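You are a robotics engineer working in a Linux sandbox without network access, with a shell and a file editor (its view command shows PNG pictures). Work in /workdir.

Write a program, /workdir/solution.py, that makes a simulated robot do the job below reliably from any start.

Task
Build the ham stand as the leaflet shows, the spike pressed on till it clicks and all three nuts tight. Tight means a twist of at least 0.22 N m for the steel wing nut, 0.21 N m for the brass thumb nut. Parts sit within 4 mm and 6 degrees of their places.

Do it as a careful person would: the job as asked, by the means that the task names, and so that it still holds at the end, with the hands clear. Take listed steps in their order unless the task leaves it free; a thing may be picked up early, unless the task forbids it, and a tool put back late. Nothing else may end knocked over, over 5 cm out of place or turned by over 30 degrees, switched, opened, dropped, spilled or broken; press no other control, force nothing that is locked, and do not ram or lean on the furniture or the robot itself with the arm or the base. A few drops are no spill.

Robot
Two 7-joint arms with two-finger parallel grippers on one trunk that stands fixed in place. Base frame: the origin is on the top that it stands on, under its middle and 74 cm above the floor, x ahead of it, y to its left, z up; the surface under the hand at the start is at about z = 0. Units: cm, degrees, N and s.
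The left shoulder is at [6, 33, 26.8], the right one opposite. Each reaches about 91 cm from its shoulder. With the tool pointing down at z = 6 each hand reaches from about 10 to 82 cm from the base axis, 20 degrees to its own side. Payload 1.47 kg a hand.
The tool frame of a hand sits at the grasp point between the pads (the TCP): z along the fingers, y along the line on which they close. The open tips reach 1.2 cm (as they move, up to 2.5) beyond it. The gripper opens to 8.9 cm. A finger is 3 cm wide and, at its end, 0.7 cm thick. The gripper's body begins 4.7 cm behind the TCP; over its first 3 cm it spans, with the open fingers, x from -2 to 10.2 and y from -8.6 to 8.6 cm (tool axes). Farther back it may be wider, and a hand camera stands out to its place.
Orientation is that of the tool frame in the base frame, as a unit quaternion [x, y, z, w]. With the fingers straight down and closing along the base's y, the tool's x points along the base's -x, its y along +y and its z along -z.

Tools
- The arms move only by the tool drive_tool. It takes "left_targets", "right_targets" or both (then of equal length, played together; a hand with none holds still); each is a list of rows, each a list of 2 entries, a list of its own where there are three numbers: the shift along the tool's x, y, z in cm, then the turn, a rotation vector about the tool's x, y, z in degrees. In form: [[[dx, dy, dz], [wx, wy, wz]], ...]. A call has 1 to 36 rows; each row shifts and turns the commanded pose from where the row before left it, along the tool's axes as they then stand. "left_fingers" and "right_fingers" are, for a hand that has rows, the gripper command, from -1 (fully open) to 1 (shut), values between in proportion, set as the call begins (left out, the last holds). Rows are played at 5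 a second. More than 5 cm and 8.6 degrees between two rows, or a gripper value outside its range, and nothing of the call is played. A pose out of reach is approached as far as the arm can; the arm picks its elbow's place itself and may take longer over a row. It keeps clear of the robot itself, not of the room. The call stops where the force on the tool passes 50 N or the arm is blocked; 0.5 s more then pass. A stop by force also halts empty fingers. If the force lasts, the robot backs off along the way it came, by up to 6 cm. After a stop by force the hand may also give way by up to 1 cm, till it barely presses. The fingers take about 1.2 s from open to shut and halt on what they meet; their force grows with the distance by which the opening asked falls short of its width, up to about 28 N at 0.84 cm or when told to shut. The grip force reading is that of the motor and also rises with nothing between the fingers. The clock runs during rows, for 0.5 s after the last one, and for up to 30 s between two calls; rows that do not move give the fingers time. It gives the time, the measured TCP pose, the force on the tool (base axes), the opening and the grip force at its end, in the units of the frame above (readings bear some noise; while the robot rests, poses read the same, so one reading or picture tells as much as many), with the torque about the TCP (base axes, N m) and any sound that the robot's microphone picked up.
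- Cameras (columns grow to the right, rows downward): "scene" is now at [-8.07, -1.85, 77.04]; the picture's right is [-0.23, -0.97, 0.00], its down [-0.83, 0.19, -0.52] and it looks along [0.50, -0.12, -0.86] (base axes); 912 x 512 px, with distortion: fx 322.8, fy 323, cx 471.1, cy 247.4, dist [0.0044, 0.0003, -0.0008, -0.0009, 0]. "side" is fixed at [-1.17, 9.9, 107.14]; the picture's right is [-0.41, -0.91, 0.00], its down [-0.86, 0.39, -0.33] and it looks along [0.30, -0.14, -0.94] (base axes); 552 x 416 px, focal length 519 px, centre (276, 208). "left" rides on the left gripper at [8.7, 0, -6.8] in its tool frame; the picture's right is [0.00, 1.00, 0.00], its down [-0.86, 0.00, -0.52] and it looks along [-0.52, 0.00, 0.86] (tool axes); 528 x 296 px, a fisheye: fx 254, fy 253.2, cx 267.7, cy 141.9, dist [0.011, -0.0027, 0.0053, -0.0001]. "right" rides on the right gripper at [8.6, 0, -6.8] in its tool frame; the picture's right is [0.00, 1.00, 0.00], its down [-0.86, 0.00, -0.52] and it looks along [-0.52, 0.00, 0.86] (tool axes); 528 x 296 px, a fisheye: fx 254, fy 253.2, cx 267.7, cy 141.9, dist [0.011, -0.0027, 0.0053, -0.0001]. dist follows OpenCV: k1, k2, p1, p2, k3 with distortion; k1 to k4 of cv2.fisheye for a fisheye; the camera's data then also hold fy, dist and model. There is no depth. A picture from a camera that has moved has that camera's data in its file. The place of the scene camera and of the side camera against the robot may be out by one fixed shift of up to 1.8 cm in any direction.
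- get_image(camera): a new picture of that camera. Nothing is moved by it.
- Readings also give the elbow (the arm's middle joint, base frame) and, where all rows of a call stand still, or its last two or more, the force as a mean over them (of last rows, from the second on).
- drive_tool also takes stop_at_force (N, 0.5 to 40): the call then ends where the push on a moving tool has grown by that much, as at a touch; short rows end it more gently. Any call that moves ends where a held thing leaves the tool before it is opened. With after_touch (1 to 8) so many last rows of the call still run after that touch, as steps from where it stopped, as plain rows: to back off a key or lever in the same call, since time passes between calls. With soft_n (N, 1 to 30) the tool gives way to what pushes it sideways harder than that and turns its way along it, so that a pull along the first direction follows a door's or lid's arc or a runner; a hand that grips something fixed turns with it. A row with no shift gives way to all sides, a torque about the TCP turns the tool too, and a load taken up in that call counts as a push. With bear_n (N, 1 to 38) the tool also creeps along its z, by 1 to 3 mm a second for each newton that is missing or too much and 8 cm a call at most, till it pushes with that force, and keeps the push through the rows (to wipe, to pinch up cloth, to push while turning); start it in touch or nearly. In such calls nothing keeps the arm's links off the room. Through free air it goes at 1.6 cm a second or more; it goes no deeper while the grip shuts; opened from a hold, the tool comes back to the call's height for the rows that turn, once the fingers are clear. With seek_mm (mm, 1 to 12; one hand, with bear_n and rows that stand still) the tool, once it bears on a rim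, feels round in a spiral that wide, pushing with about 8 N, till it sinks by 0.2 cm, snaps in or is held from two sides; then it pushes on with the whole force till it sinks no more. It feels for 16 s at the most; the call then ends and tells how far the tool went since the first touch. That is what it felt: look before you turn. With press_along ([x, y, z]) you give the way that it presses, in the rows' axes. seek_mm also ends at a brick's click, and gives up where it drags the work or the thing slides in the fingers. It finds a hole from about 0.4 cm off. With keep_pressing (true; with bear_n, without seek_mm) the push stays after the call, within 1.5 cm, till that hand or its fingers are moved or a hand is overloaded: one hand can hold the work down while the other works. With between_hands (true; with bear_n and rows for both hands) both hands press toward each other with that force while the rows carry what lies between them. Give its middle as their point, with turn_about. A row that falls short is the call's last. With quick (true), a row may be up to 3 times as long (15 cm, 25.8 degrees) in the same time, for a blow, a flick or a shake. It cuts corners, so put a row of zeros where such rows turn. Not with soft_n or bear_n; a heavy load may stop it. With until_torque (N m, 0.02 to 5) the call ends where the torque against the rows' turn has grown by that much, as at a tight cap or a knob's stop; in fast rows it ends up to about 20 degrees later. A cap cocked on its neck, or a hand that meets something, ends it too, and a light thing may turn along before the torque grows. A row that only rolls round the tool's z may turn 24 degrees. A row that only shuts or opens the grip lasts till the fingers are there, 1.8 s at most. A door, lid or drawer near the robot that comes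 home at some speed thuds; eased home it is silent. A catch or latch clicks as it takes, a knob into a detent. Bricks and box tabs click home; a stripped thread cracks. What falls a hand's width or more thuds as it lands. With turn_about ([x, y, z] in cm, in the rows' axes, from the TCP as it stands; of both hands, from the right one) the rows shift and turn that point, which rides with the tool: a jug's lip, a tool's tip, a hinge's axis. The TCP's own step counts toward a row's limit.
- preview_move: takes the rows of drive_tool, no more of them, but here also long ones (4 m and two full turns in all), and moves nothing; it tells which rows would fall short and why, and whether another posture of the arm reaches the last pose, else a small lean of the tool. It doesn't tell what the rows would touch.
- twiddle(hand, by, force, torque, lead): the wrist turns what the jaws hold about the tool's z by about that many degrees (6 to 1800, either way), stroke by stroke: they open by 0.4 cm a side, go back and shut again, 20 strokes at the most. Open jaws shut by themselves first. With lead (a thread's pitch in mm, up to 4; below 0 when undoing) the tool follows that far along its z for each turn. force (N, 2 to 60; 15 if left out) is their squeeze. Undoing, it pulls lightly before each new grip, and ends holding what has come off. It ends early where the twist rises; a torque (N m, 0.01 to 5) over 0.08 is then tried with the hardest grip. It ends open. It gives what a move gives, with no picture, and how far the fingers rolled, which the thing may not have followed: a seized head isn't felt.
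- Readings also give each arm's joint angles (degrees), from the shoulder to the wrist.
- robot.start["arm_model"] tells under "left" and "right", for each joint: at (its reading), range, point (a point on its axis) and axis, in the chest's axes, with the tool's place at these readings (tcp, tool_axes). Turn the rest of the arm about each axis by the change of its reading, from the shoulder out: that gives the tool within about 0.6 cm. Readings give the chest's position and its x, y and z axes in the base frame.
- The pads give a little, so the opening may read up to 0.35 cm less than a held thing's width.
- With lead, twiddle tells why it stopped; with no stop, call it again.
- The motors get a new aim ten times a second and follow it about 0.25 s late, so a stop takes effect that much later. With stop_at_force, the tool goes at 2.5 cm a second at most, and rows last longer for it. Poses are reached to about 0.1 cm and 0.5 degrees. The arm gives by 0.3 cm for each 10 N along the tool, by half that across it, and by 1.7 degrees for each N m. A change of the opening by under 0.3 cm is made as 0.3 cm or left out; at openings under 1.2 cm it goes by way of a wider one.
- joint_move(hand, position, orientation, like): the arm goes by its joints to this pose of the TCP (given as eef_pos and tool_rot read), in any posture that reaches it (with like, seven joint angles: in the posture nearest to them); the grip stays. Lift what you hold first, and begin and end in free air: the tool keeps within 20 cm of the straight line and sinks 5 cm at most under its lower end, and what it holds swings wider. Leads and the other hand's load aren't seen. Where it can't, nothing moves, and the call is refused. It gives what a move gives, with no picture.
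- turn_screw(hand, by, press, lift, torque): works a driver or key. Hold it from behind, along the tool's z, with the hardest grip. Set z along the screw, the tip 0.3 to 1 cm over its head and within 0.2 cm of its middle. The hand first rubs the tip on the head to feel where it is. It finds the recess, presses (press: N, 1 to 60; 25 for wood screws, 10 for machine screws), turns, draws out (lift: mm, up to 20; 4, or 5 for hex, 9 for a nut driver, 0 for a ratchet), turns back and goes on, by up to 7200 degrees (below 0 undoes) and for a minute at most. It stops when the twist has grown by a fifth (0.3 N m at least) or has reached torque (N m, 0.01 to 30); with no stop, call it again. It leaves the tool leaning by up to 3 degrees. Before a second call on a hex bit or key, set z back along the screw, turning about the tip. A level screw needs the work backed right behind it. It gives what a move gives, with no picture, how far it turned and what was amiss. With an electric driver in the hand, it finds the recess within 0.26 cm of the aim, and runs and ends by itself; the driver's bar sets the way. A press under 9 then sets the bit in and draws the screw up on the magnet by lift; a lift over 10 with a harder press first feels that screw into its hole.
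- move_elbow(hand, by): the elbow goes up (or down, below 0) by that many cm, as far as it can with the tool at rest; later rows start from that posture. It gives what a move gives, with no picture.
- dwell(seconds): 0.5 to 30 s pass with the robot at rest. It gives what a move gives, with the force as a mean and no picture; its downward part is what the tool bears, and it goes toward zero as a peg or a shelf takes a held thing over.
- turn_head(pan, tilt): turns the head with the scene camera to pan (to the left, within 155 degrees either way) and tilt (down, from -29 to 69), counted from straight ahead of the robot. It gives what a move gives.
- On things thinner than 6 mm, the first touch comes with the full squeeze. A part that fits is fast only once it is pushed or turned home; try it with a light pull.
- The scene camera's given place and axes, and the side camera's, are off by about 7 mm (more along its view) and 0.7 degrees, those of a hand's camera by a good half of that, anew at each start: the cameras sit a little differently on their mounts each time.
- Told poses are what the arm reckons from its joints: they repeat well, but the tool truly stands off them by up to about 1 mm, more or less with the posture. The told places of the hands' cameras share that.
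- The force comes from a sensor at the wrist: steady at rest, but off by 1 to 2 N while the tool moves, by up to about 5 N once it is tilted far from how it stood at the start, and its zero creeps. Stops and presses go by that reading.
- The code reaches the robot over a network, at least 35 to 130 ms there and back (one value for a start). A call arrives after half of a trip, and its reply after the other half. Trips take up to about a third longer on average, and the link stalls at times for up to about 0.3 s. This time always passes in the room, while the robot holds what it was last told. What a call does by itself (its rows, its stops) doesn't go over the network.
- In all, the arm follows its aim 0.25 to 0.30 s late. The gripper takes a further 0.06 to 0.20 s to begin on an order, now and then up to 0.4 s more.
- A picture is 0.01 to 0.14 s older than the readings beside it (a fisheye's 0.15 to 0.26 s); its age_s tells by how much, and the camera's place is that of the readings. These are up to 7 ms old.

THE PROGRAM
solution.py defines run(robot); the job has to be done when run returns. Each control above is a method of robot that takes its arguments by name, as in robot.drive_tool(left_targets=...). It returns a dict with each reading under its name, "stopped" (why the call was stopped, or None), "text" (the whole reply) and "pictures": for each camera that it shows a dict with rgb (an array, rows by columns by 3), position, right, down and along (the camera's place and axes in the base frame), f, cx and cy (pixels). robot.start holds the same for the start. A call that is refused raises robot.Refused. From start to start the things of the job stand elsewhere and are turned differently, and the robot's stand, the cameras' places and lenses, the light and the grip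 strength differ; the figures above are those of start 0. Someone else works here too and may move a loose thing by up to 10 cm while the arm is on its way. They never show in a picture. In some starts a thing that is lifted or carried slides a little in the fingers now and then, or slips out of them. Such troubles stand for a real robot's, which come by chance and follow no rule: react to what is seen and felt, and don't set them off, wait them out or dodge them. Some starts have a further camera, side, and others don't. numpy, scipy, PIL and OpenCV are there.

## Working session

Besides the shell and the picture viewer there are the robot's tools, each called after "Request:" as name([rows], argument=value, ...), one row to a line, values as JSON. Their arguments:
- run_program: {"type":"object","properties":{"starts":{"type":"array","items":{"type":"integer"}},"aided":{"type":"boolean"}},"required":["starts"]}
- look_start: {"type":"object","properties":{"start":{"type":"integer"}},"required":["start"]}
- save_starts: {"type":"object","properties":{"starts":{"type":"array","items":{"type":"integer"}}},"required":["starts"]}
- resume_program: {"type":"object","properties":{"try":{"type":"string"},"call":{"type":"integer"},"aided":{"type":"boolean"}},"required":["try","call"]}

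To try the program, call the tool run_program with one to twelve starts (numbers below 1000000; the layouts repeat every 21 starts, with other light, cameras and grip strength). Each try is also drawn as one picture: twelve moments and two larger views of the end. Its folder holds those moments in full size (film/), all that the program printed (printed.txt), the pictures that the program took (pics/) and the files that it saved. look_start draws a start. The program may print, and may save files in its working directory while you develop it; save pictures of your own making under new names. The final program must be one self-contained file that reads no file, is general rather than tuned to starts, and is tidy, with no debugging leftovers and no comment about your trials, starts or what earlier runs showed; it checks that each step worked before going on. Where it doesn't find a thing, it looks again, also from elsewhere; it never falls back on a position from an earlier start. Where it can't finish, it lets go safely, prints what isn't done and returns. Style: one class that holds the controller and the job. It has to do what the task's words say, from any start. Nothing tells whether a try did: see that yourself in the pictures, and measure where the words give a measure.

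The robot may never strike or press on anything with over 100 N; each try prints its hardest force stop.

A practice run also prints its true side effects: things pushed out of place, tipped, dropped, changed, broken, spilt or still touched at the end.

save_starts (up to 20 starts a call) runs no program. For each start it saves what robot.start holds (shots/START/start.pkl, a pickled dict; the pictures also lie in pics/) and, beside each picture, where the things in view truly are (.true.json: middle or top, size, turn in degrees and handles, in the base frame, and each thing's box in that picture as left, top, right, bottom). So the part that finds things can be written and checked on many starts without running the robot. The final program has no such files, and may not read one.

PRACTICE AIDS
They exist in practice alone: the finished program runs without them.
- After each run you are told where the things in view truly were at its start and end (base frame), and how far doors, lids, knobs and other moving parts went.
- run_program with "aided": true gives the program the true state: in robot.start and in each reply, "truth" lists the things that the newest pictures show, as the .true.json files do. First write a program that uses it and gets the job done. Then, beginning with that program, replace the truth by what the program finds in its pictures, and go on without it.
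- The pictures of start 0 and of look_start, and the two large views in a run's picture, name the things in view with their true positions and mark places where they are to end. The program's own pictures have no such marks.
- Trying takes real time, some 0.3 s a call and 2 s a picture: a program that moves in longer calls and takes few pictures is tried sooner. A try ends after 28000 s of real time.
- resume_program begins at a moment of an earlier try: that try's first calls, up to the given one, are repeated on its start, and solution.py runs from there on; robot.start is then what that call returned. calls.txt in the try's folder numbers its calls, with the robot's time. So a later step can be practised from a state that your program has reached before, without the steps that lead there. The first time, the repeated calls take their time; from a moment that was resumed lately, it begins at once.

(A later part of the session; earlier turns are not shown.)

```bash
cd /workdir; cut -c1-230 runs/023_start1/log.txt | sed -n 1,140p
```

```text
1 t=1.8 drive_tool {'left_targets': '6x[[0.0, 0.0, -2.55], [0.0, 0.0, 0.0]]'} -> [48.69, 41.68, 40.02] [0.3, 0.0, -0.2] [-0.01, 0.04, -0.01] 8.88 []
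2 t=2.8 drive_tool {'right_targets': '2x[[0.0, 0.0, -2.9], [0.0, 0.0, 0.0]]'} -> [46.14, 3.66, 39.92] [0.0, -0.5, -0.2] [0.09, 0.0, 0.0] 8.88 []
3 t=6.7 joint_move {'hand': 'left', 'position': [19.16, 57.75, 36.75], 'orientation': [0.85, 0.51, 0.14, -0.09], 'like': [-62.04, -54.85, 0.0, 141.62, 0.01, 74.21, -0.02]} -> [19.14, 57.74, 36.75] [0.5, 1.0, -1.5] [-0.07, 0.04, -0
4 t=7.7 dwell {'seconds': 0.5} ->  []
5 t=None get_image {'camera': 'left'} ->  
6 t=9.8 joint_move {'hand': 'left', 'position': [34.03, 33.0, 36.75], 'orientation': [0.99, -0.0, 0.17, 0.0], 'like': [-0.04, -54.85, 0.0, 141.62, 0.01, 74.21, -0.02]} -> [34.07, 32.97, 36.74] [0.9, 0.0, -1.2] [0.02, 0.08, -0.01] 
7 t=10.9 dwell {'seconds': 0.5} ->  []
8 t=None get_image {'camera': 'left'} ->  
9 t=12.7 joint_move {'hand': 'right', 'position': [36.57, -38.41, 47.24], 'orientation': [0.77, 0.64, 0.0, 0.0], 'like': [-10.0, -25.0, 0.0, 100.0, 0.0, 105.0, -90.0]} -> [36.44, -38.51, 47.23] [-0.4, -0.2, 0.1] [0.03, -0.04, 0.0]
10 t=14.7 joint_move {'hand': 'left', 'position': [19.16, 8.25, 36.75], 'orientation': [0.85, -0.51, 0.14, 0.09], 'like': [61.96, -54.85, 0.0, 141.62, 0.01, 74.21, -0.02]} -> [19.13, 8.21, 36.7] [0.3, -1.1, 0.1] [0.16, 0.04, 0.02]
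11 t=15.8 dwell {'seconds': 0.5} ->  []
12 t=None get_image {'camera': 'left'} ->  
13 t=17.7 joint_move {'hand': 'left', 'position': [56.15, 12.74, 35.72], 'orientation': [0.95, -0.18, 0.26, 0.05], 'like': [21.97, -10.27, 0.0, 118.9, 0.01, 40.36, -0.01]} -> [56.18, 12.75, 35.74] [1.1, -1.0, -1.1] [0.12, 0.05, 0.
14 t=18.7 dwell {'seconds': 0.5} ->  []
15 t=None get_image {'camera': 'left'} ->  
16 t=21.3 joint_move {'hand': 'left', 'position': [56.15, 53.26, 35.72], 'orientation': [0.95, 0.18, 0.26, -0.05], 'like': [-22.03, -10.27, 0.0, 118.9, 0.01, 40.36, -0.01]} -> [56.22, 53.16, 35.75] [1.1, 0.4, -2.6] [0.05, -0.03, 0
17 t=22.3 dwell {'seconds': 0.5} ->  []
18 t=None get_image {'camera': 'left'} ->  
19 t=24.9 joint_move {'hand': 'right', 'position': [56.13, -53.26, 35.72], 'orientation': [0.95, -0.18, 0.26, 0.05], 'like': [-21.97, -10.29, 0.0, 118.93, -0.01, 40.36, 0.0]} -> [56.14, -53.28, 35.75] [-0.5, 0.1, 0.3] [0.0, -0.02,
20 t=26.0 dwell {'seconds': 0.5} ->  []
21 t=None get_image {'camera': 'right'} ->  
22 t=28.5 joint_move {'hand': 'right', 'position': [56.13, -12.74, 35.72], 'orientation': [0.95, 0.18, 0.26, -0.05], 'like': [22.03, -10.29, 0.0, 118.93, -0.01, 40.36, 0.0]} -> [56.17, -12.84, 35.71] [-0.2, -0.3, 0.2] [0.03, 0.0, 
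23 t=29.6 dwell {'seconds': 0.5} ->  []
24 t=None get_image {'camera': 'right'} ->  
25 t=32.1 joint_move {'hand': 'right', 'position': [34.02, -33.0, 36.75], 'orientation': [0.99, -0.0, 0.17, 0.0], 'like': [0.04, -54.86, 0.0, 141.63, -0.01, 74.23, 0.02]} -> [34.11, -33.0, 36.73] [0.0, 0.0, 0.5] [0.0, 0.03, -0.01]
26 t=33.2 dwell {'seconds': 0.5} ->  []
27 t=None get_image {'camera': 'right'} ->  
28 t=36.0 joint_move {'hand': 'right', 'position': [19.15, -8.25, 36.75], 'orientation': [0.85, 0.51, 0.14, -0.09], 'like': [62.04, -54.86, 0.0, 141.63, -0.01, 74.23, 0.02]} -> [19.17, -8.31, 36.74] [0.2, -0.1, 0.2] [0.0, 0.05, 0.
29 t=37.1 dwell {'seconds': 0.5} ->  []
30 t=None get_image {'camera': 'right'} ->  
31 t=39.2 joint_move {'hand': 'right', 'position': [34.0, -33.03, 36.73], 'orientation': [0.99, 0.0, 0.16, 0.0], 'like': [-0.83, -54.83, 0.45, 141.62, 0.54, 74.32, -0.64]} -> [34.01, -33.13, 36.74] [-0.3, 0.0, 0.2] [0.01, -0.03, 0
32 t=41.1 joint_move {'hand': 'right', 'position': [19.15, -57.75, 36.75], 'orientation': [0.85, -0.51, 0.14, 0.09], 'like': [-61.96, -54.86, 0.0, 141.63, -0.01, 74.23, 0.02]} -> [19.14, -57.81, 36.71] [-0.2, 0.2, 0.1] [-0.01, -0.
33 t=42.2 dwell {'seconds': 0.5} ->  []
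34 t=None get_image {'camera': 'right'} ->  
   # found board 0.87 [21.8   6.34  0.  ] 1.0
   # found leaflet 0.38 [70.87  9.09 -0.  ] 1.0
   # found upright 0.88 [ 40.83 -18.6   -0.01] 1.0
35 t=46.3 joint_move {'hand': 'left', 'position': [46.05, 21.07, 27.47], 'orientation': [0.95, -0.29, 0.13, -0.0], 'like': [16.46, -22.97, 0.1, 136.54, 0.05, 50.93, -17.49]} -> [46.13, 21.13, 27.54] [0.6, -0.5, -0.7] [0.08, 0.07, 
36 t=48.0 joint_move {'hand': 'left', 'position': [22.35, 9.61, 19.47], 'orientation': [-0.71, 0.71, -0.0, -0.0], 'like': [55.01, -35.75, 0.0, 154.18, 0.0, 61.55, -34.97]} -> [22.38, 9.71, 19.51] [-0.1, -0.1, 0.1] [0.02, -0.01, 0.
37 t=49.0 dwell {'seconds': 0.5} ->  []
38 t=None get_image {'camera': 'left'} ->  
39 t=51.9 joint_move {'hand': 'left', 'position': [26.9, 17.5, 19.47], 'orientation': [0.97, 0.26, 0.0, 0.0], 'like': [36.51, -42.2, 0.0, 157.91, 0.0, 64.28, 66.53]} -> [26.95, 17.55, 19.48] [0.2, -0.2, -0.1] [0.03, 0.02, 0.01] 8.
40 t=52.9 dwell {'seconds': 0.5} ->  []
41 t=None get_image {'camera': 'left'} ->  
42 t=54.4 joint_move {'hand': 'left', 'position': [21.75, 14.87, 22.23], 'orientation': [0.98, -0.0, 0.18, 0.0], 'like': [66.15, -61.41, 0.0, 165.72, -20.67, 68.21, 72.65]} -> [21.78, 14.94, 22.25] [0.8, -0.2, -1.7] [0.05, 0.02, 0
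43 t=55.4 dwell {'seconds': 0.5} ->  []
44 t=None get_image {'camera': 'left'} ->  
45 t=58.8 joint_move {'hand': 'left', 'position': [22.65, 14.35, 22.23], 'orientation': [0.49, 0.85, 0.09, -0.16], 'like': [16.72, -29.47, 30.0, 140.21, 7.52, 86.16, 159.05]} -> [22.6, 14.4, 22.26] [-0.2, 1.5, -0.8] [-0.17, -0.01,
46 t=59.8 dwell {'seconds': 0.5} ->  []
47 t=None get_image {'camera': 'left'} ->  
48 t=63.3 joint_move {'hand': 'left', 'position': [22.86, 15.63, 22.11], 'orientation': [1.0, 0.01, -0.1, -0.01], 'like': [21.54, -39.99, 15.35, 149.72, 14.93, 79.8, 29.53]} -> [22.87, 15.62, 22.08] [-0.2, 0.4, 0.6] [-0.07, -0.06,
49 t=66.6 joint_move {'hand': 'left', 'position': [22.65, 15.39, 22.23], 'orientation': [-0.49, 0.85, -0.09, -0.16], 'like': [27.28, -50.17, 0.0, 159.24, 21.96, 73.19, -99.54]} -> [22.65, 15.41, 22.25] [0.1, -0.9, 1.5] [0.18, -0.0
50 t=67.6 dwell {'seconds': 0.5} ->  []
51 t=None get_image {'camera': 'left'} ->  
52 t=69.7 joint_move {'hand': 'left', 'position': [17.8, 17.5, 19.47], 'orientation': [0.26, 0.97, -0.0, -0.0], 'like': [90.67, -70.56, -30.0, 164.43, -28.29, 84.17, -127.06]} -> [17.78, 17.5, 19.43] [0.0, 0.2, 0.0] [-0.03, -0.01,
53 t=70.8 dwell {'seconds': 0.5} ->  []
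54 t=None get_image {'camera': 'left'} ->  
   # calibrated left 11 [np.float32(0.95), np.float32(0.67)]
55 t=73.4 joint_move {'hand': 'left', 'position': [35.25, 31.4, 21.89], 'orientation': [-0.42, 0.88, 0.05, -0.22], 'like': [69.45, -29.95, -61.95, 129.85, -13.6, 89.15, -109.15]} -> [35.25, 31.47, 21.87] [-1.0, -0.1, 1.2] [0.02, -
56 t=75.8 joint_move {'hand': 'left', 'position': [37.55, 62.4, 35.74], 'orientation': [0.92, -0.37, -0.11, 0.04], 'like': [50.0, 10.0, -95.0, 95.0, 0.0, 95.0, -90.0]} -> [37.63, 62.34, 35.69] [-0.5, 0.3, 0.5] [-0.04, -0.09, 0.02]
57 t=78.0 joint_move {'hand': 'right', 'position': [38.87, -34.15, 34.09], 'orientation': [0.99, -0.14, 0.08, -0.01], 'like': [-2.0, -37.3, 0.0, 133.7, 0.05, 74.05, 13.95]} -> [38.93, -34.1, 34.09] [0.0, 0.0, 0.1] [0.01, 0.0, 0.0]
58 t=79.9 joint_move {'hand': 'right', 'position': [25.93, -0.99, 29.42], 'orientation': [0.97, 0.26, 0.0, -0.0], 'like': [58.1, -19.7, 0.0, 125.8, -0.0, 73.9, 28.1]} -> [25.89, -0.98, 29.39] [0.0, -0.1, 0.1] [0.03, 0.01, 0.0] 8.8
59 t=81.0 joint_move {'hand': 'right', 'position': [25.89, -0.99, 19.43], 'orientation': [0.97, 0.26, 0.0, -0.0], 'like': [58.15, -15.52, 0.0, 138.81, 0.0, 56.72, 28.12]} -> [25.95, -1.04, 19.44] [0.3, 0.0, 0.1] [0.01, 0.05, 0.0] 
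60 t=82.1 dwell {'seconds': 0.5} ->  []
61 t=None get_image {'camera': 'right'} ->  
62 t=83.7 joint_move {'hand': 'right', 'position': [27.99, 7.9, 21.92], 'orientation': [0.86, 0.5, -0.11, 0.06], 'like': [61.55, 10.72, 0.0, 103.38, 0.38, 79.91, 1.42]} -> [28.0, 7.83, 21.89] [-0.1, -0.1, -0.1] [0.02, -0.02, 0.0] 
63 t=84.7 dwell {'seconds': 0.5} ->  []
64 t=None get_image {'camera': 'right'} ->  
65 t=87.2 joint_move {'hand': 'right', 'position': [16.79, -0.99, 19.43], 'orientation': [0.26, 0.97, 0.0, 0.0], 'like': [71.37, -23.66, 0.0, 145.75, -0.0, 57.92, -78.65]} -> [16.81, -1.02, 19.47] [0.0, 0.0, 0.1] [0.01, 0.02, 0.0]
66 t=88.2 dwell {'seconds': 0.5} ->  []
67 t=None get_image {'camera': 'right'} ->  
68 t=89.8 joint_move {'hand': 'right', 'position': [21.64, -4.14, 22.2], 'orientation': [0.49, 0.85, 0.09, -0.16], 'like': [49.83, -34.3, 0.0, 152.05, 23.65, 57.18, -82.27]} -> [21.69, -4.15, 22.23] [0.3, -0.2, 0.2] [0.01, 0.04, 0
69 t=90.9 dwell {'seconds': 0.5} ->  []
70 t=None get_image {'camera': 'right'} ->  
71 t=95.1 joint_move {'hand': 'right', 'position': [20.74, -3.62, 22.2], 'orientation': [0.98, 0.0, 0.18, -0.0], 'like': [75.62, -32.66, 0.0, 150.55, -23.9, 58.97, 87.48]} -> [20.74, -3.63, 22.17] [-0.6, -0.3, 0.1] [0.03, -0.05, 0
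72 t=96.2 dwell {'seconds': 0.5} ->  []
73 t=None get_image {'camera': 'right'} ->  
74 t=98.2 joint_move {'hand': 'right', 'position': [21.34, -8.87, 19.43], 'orientation': [-0.71, 0.71, 0.0, 0.0], 'like': [57.54, -35.59, 0.0, 154.15, -0.0, 61.45, 147.51]} -> [21.36, -8.9, 19.43] [0.2, 0.2, 0.3] [-0.03, 0.04, 0.0
75 t=99.2 dwell {'seconds': 0.5} ->  []
76 t=None get_image {'camera': 'right'} ->  
   # calibrated right 11 [np.float32(0.98)]
   # found brace 0.85 [ 25.5  -24.44   0.02] 1.0
   # found brace 0.83 [ 35.08 -28.8    0.01] 1.0
   # found brass thumb nut 0.81 [54.14 39.68  0.01] 1.0
   # found saddle 0.81 [40.05 16.57  0.02] 1.0
   # found cradle 0.76 [20.63 44.22 -0.02] 1.0
   # found drip cup 0.75 [34.31 50.81  0.04] 1.0
   # found clamp bar 0.89 [42.03 35.33  0.05] 1.0
   # found spike 0.57 [51.65 33.1   0.77] -0.0
   # found wing nut 0.42 [50.7  28.84  0.85] -0.0
   # found wing nut 0.41 [68.15 35.64  0.9 ] -0.0
   # found spacer 0.40 [57.15 -0.02  0.03] 1.0
   # found spacer 0.32 [57.59 -6.05  0.03] 1.0
   # [cp survey call 76]
77 t=111.3 joint_move {'hand': 'right', 'position': [37.88, -0.04, 22.82], 'orientation': [0.99, -0.13, 0.01, -0.05], 'like': [44.51, -5.38, 0.25, 124.14, 3.39, 56.51, 57.87]} -> [37.98, -0.01, 22.82] [-0.1, 0.0, 0.1] [-0.01, -0.0
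78 t=113.9 joint_move {'hand': 'right', 'position': [58.02, 1.48, 18.43], 'orientation': [0.86, 0.5, 0.08, -0.05], 'like': [32.02, 24.75, 0.0, 94.19, 6.57, 51.51, -31.67]} -> [58.05, 1.47, 18.47] [-0.6, 0.3, 0.9] [0.0, 0.01, 0.01]
79 t=114.9 dwell {'seconds': 0.5} ->  []
80 t=None get_image {'camera': 'right'} ->  
81 t=116.8 joint_move {'hand': 'right', 'position': [54.22, 5.06, 17.43], 'orientation': [0.5, 0.87, -0.02, 0.03], 'like': [39.66, 31.26, 0.0, 82.93, -4.3, 66.55, -78.62]} -> [54.25, 5.02, 17.47] [0.2, -0.4, 0.0] [0.06, 0.03, 0.0]
82 t=117.8 dwell {'seconds': 0.5} ->  []
83 t=None get_image {'camera': 'right'} ->  
84 t=120.8 joint_move {'hand': 'right', 'position': [62.98, 0.01, 24.02], 'orientation': [1.0, 0.0, 0.0, -0.0], 'like': [30.1, 41.4, 0.0, 55.8, 0.0, 82.8, 30.0]} -> [63.05, -0.02, 23.96] [0.1, -0.2, 0.1] [0.02, 0.02, 0.0] 8.88 []
85 t=121.7 joint_move {'hand': 'right', 'position': [63.01, -0.02, 17.43], 'orientation': [1.0, -0.0, -0.03, -0.0], 'like': [29.37, 45.87, 0.0, 58.38, 2.0, 79.25, 28.91]} -> [63.04, -0.03, 17.67] [-1.1, 0.2, 4.2] [0.03, -0.15, 0.1
86 t=122.7 dwell {'seconds': 0.5} ->  []
87 t=None get_image {'camera': 'right'} ->  
   # found spacer 0.42 [53.97 -5.53  0.9 ] 0.0
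88 t=125.1 joint_move {'hand': 'right', 'position': [63.45, -6.05, 17.42], 'orientation': [1.0, -0.0, -0.03, -0.0], 'like': [24.56, 39.05, 0.0, 69.78, 1.72, 74.82, 24.03]} -> [63.51, -6.0, 17.55] [0.5, 1.7, 3.2] [-0.09, -0.06, 0.1
89 t=126.2 dwell {'seconds': 0.5} ->  []
90 t=None get_image {'camera': 'right'} ->  
91 t=129.2 joint_move {'hand': 'right', 'position': [54.66, -0.97, 17.42], 'orientation': [0.5, 0.87, -0.02, 0.03], 'like': [34.78, 24.45, 0.0, 93.49, -4.49, 62.48, -83.15]} -> [54.74, -1.05, 17.48] [-0.3, -1.2, 1.0] [0.16, -0.03,
92 t=130.2 dwell {'seconds': 0.5} ->  []
93 t=None get_image {'camera': 'right'} ->  
94 t=133.3 joint_move {'hand': 'right', 'position': [54.98, -6.11, 17.5], 'orientation': [1.0, 0.0, 0.01, -0.0], 'like': [29.34, 18.55, -0.4, 102.32, -0.51, 57.69, 29.11]} -> [55.01, -6.19, 17.47] [-0.3, 0.0, -0.1] [0.01, -0.04, 0
95 t=136.3 joint_move {'hand': 'right', 'position': [54.66, -11.12, 17.42], 'orientation': [-0.5, 0.87, 0.02, 0.03], 'like': [23.37, 12.8, 0.0, 110.95, 2.99, 53.08, 141.61]} -> [54.71, -11.23, 17.46] [-0.1, 0.0, 0.1] [0.0, -0.01, 
96 t=137.4 dwell {'seconds': 0.5} ->  []
97 t=None get_image {'camera': 'right'} ->  
   # found spacer 0.32 [66.88 -0.93 -0.05] 1.0
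98 t=141.4 joint_move {'hand': 'left', 'position': [36.62, 28.01, 29.01], 'orientation': [-0.0, 1.0, 0.0, 0.03], 'like': [50.83, -44.06, -30.0, 138.95, -22.71, 78.17, -148.17]} -> [36.64, 28.04, 28.99] [0.4, 0.0, -0.4] [0.01, 0.05
99 t=142.5 dwell {'seconds': 0.5} ->  []
100 t=None get_image {'camera': 'left'} ->  
101 t=146.1 joint_move {'hand': 'left', 'position': [42.43, 29.4, 29.31], 'orientation': [0.97, -0.25, 0.02, -0.04], 'like': [25.95, -25.6, -14.8, 130.7, -11.3, 71.5, -13.4]} -> [42.52, 29.42, 29.32] [0.3, 0.2, -0.6] [-0.02, 0.04,
102 t=149.6 joint_move {'hand': 'left', 'position': [49.33, 31.85, 24.39], 'orientation': [0.5, 0.87, -0.0, -0.0], 'like': [1.5, -7.4, 0.0, 122.4, -0.0, 65.0, 121.5]} -> [49.37, 31.89, 24.37] [0.2, 0.1, -0.3] [-0.01, 0.01, 0.01] 8
103 t=150.5 joint_move {'hand': 'left', 'position': [49.36, 31.83, 24.4], 'orientation': [0.5, 0.86, 0.05, -0.08], 'like': [6.08, -2.41, 0.0, 116.24, -9.28, 72.91, 129.35]} -> [49.43, 31.88, 24.4] [-0.2, 0.4, -0.4] [-0.05, -0.03, 
104 t=151.6 dwell {'seconds': 0.5} ->  []
105 t=None get_image {'camera': 'left'} ->  
106 t=153.0 joint_move {'hand': 'left', 'position': [48.68, 33.04, 20.86], 'orientation': [0.5, 0.87, -0.02, 0.03], 'like': [-1.7, -8.2, 0.0, 129.7, 4.2, 56.7, 116.1]} -> [48.71, 33.11, 20.89] [0.1, -0.3, -0.2] [0.05, 0.02, 0.0] 8
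107 t=153.9 joint_move {'hand': 'left', 'position': [48.68, 33.0, 15.9], 'orientation': [0.5, 0.87, -0.02, 0.03], 'like': [-1.5, -4.26, 0.0, 134.33, 4.72, 48.11, 115.42]} -> [48.7, 32.99, 15.85] [-0.1, -0.4, -0.3] [0.08, -0.04, 0.
108 t=155.0 dwell {'seconds': 0.5} ->  []
109 t=None get_image {'camera': 'left'} ->  
   # found wing nut 0.41 [35.93 33.62  0.87] -0.0
110 t=157.6 joint_move {'hand': 'left', 'position': [48.72, 32.96, 20.84], 'orientation': [0.5, 0.87, -0.02, 0.03], 'like': [2.6, -8.1, -4.0, 129.6, 3.4, 56.7, 116.9]} -> [48.71, 32.99, 20.8] [0.1, -0.3, -0.1] [0.04, 0.01, 0.0] 8.
111 t=159.1 joint_move {'hand': 'left', 'position': [65.25, 39.43, 15.95], 'orientation': [0.5, 0.87, -0.02, 0.03], 'like': [-7.46, 26.46, 0.0, 93.35, 4.32, 58.72, 110.36]} -> [65.28, 39.47, 15.88] [0.0, -0.2, -0.5] [0.02, -0.02, 
112 t=160.1 dwell {'seconds': 0.5} ->  []
113 t=None get_image {'camera': 'left'} ->  
114 t=161.9 joint_move {'hand': 'left', 'position': [68.97, 35.89, 16.93], 'orientation': [0.86, 0.5, 0.08, -0.05], 'like': [0.34, 29.87, 0.0, 87.76, -11.36, 57.38, 66.07]} -> [69.02, 35.96, 17.02] [0.3, 0.9, -1.2] [-0.09, 0.03, -
115 t=163.1 dwell {'seconds': 0.5} ->  []
116 t=None get_image {'camera': 'left'} ->  
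117 t=165.3 joint_move {'hand': 'left', 'position': [73.89, 34.44, 15.95], 'orientation': [1.0, -0.0, -0.03, -0.0], 'like': [-1.21, 54.86, 0.0, 45.06, -0.09, 84.07, -1.18]} -> [73.93, 34.49, 15.9] [-0.4, 0.0, -0.4] [0.0, -0.07, 0.
118 t=166.3 dwell {'seconds': 0.5} ->  []
119 t=None get_image {'camera': 'left'} ->  
```

View /workdir/runs/023_start1/film.png

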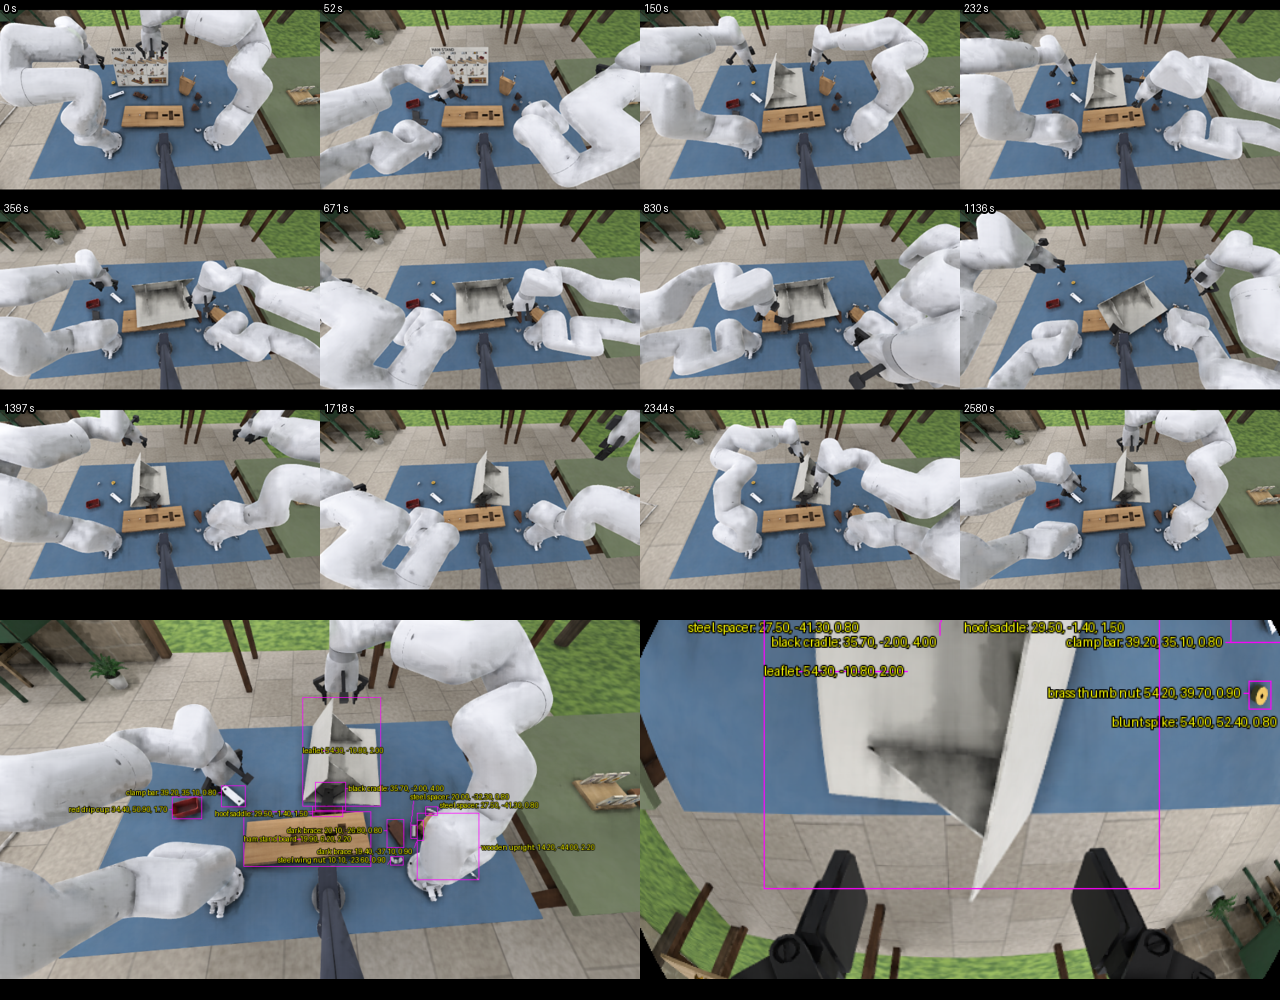

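```bash
cd /workdir; for d in runs/023_*; do echo $d; ls -l --time-style=full-iso $d/log.txt $d/cp_survey.pkl $d/film.png | awk '{print $7,$9}'; done; du -sh runs; df -h /workdir | tail -1; ls runs/023_start2 | head -30; ls runs/023_start2/pics | head
```

```text
runs/023_start0
09:22:30.686159807 runs/023_start0/cp_survey.pkl
00:00:00.000000000 runs/023_start0/film.png
09:27:36.459989025 runs/023_start0/log.txt
runs/023_start1
09:22:41.507688397 runs/023_start1/cp_survey.pkl
00:00:00.000000000 runs/023_start1/film.png
10:08:17.852091999 runs/023_start1/log.txt
runs/023_start2
09:22:45.577928529 runs/023_start2/cp_survey.pkl
00:00:00.000000000 runs/023_start2/film.png
10:28:28.552143065 runs/023_start2/log.txt
runs/023_start3
09:22:54.152665432 runs/023_start3/cp_survey.pkl
00:00:00.000000000 runs/023_start3/film.png
09:30:57.648524235 runs/023_start3/log.txt
runs/023_start4
09:22:47.589262617 runs/023_start4/cp_survey.pkl
00:00:00.000000000 runs/023_start4/film.png
09:52:34.616052215 runs/023_start4/log.txt
runs/023_start5
09:22:31.380221554 runs/023_start5/cp_survey.pkl
00:00:00.000000000 runs/023_start5/film.png
09:45:28.576034246 runs/023_start5/log.txt
2.3G	runs
/dev/vda        252G  3.8G   78G   5% /
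calls.txt
cp_done0.pkl
cp_done1.pkl
cp_done2.pkl
cp_done3.pkl
cp_done4.pkl
cp_done5.pkl
cp_done6.pkl
cp_done7.pkl
cp_done8.pkl
cp_done9.pkl
cp_in0.pkl
cp_in1.pkl
cp_in2.pkl
cp_in3.pkl
cp_in4.pkl
cp_in5.pkl
cp_in6.pkl
cp_in7.pkl
cp_in8.pkl
cp_in9.pkl
cp_survey.pkl
film
film.png
log.txt
pics
printed.txt
solution.py
truth.pkl
v0005.pkl
000_left.json
000_left.png
000_right.json
000_right.png
000_scene.json
000_scene.png
000_side.json
000_side.png
006_left.json
006_left.png
```

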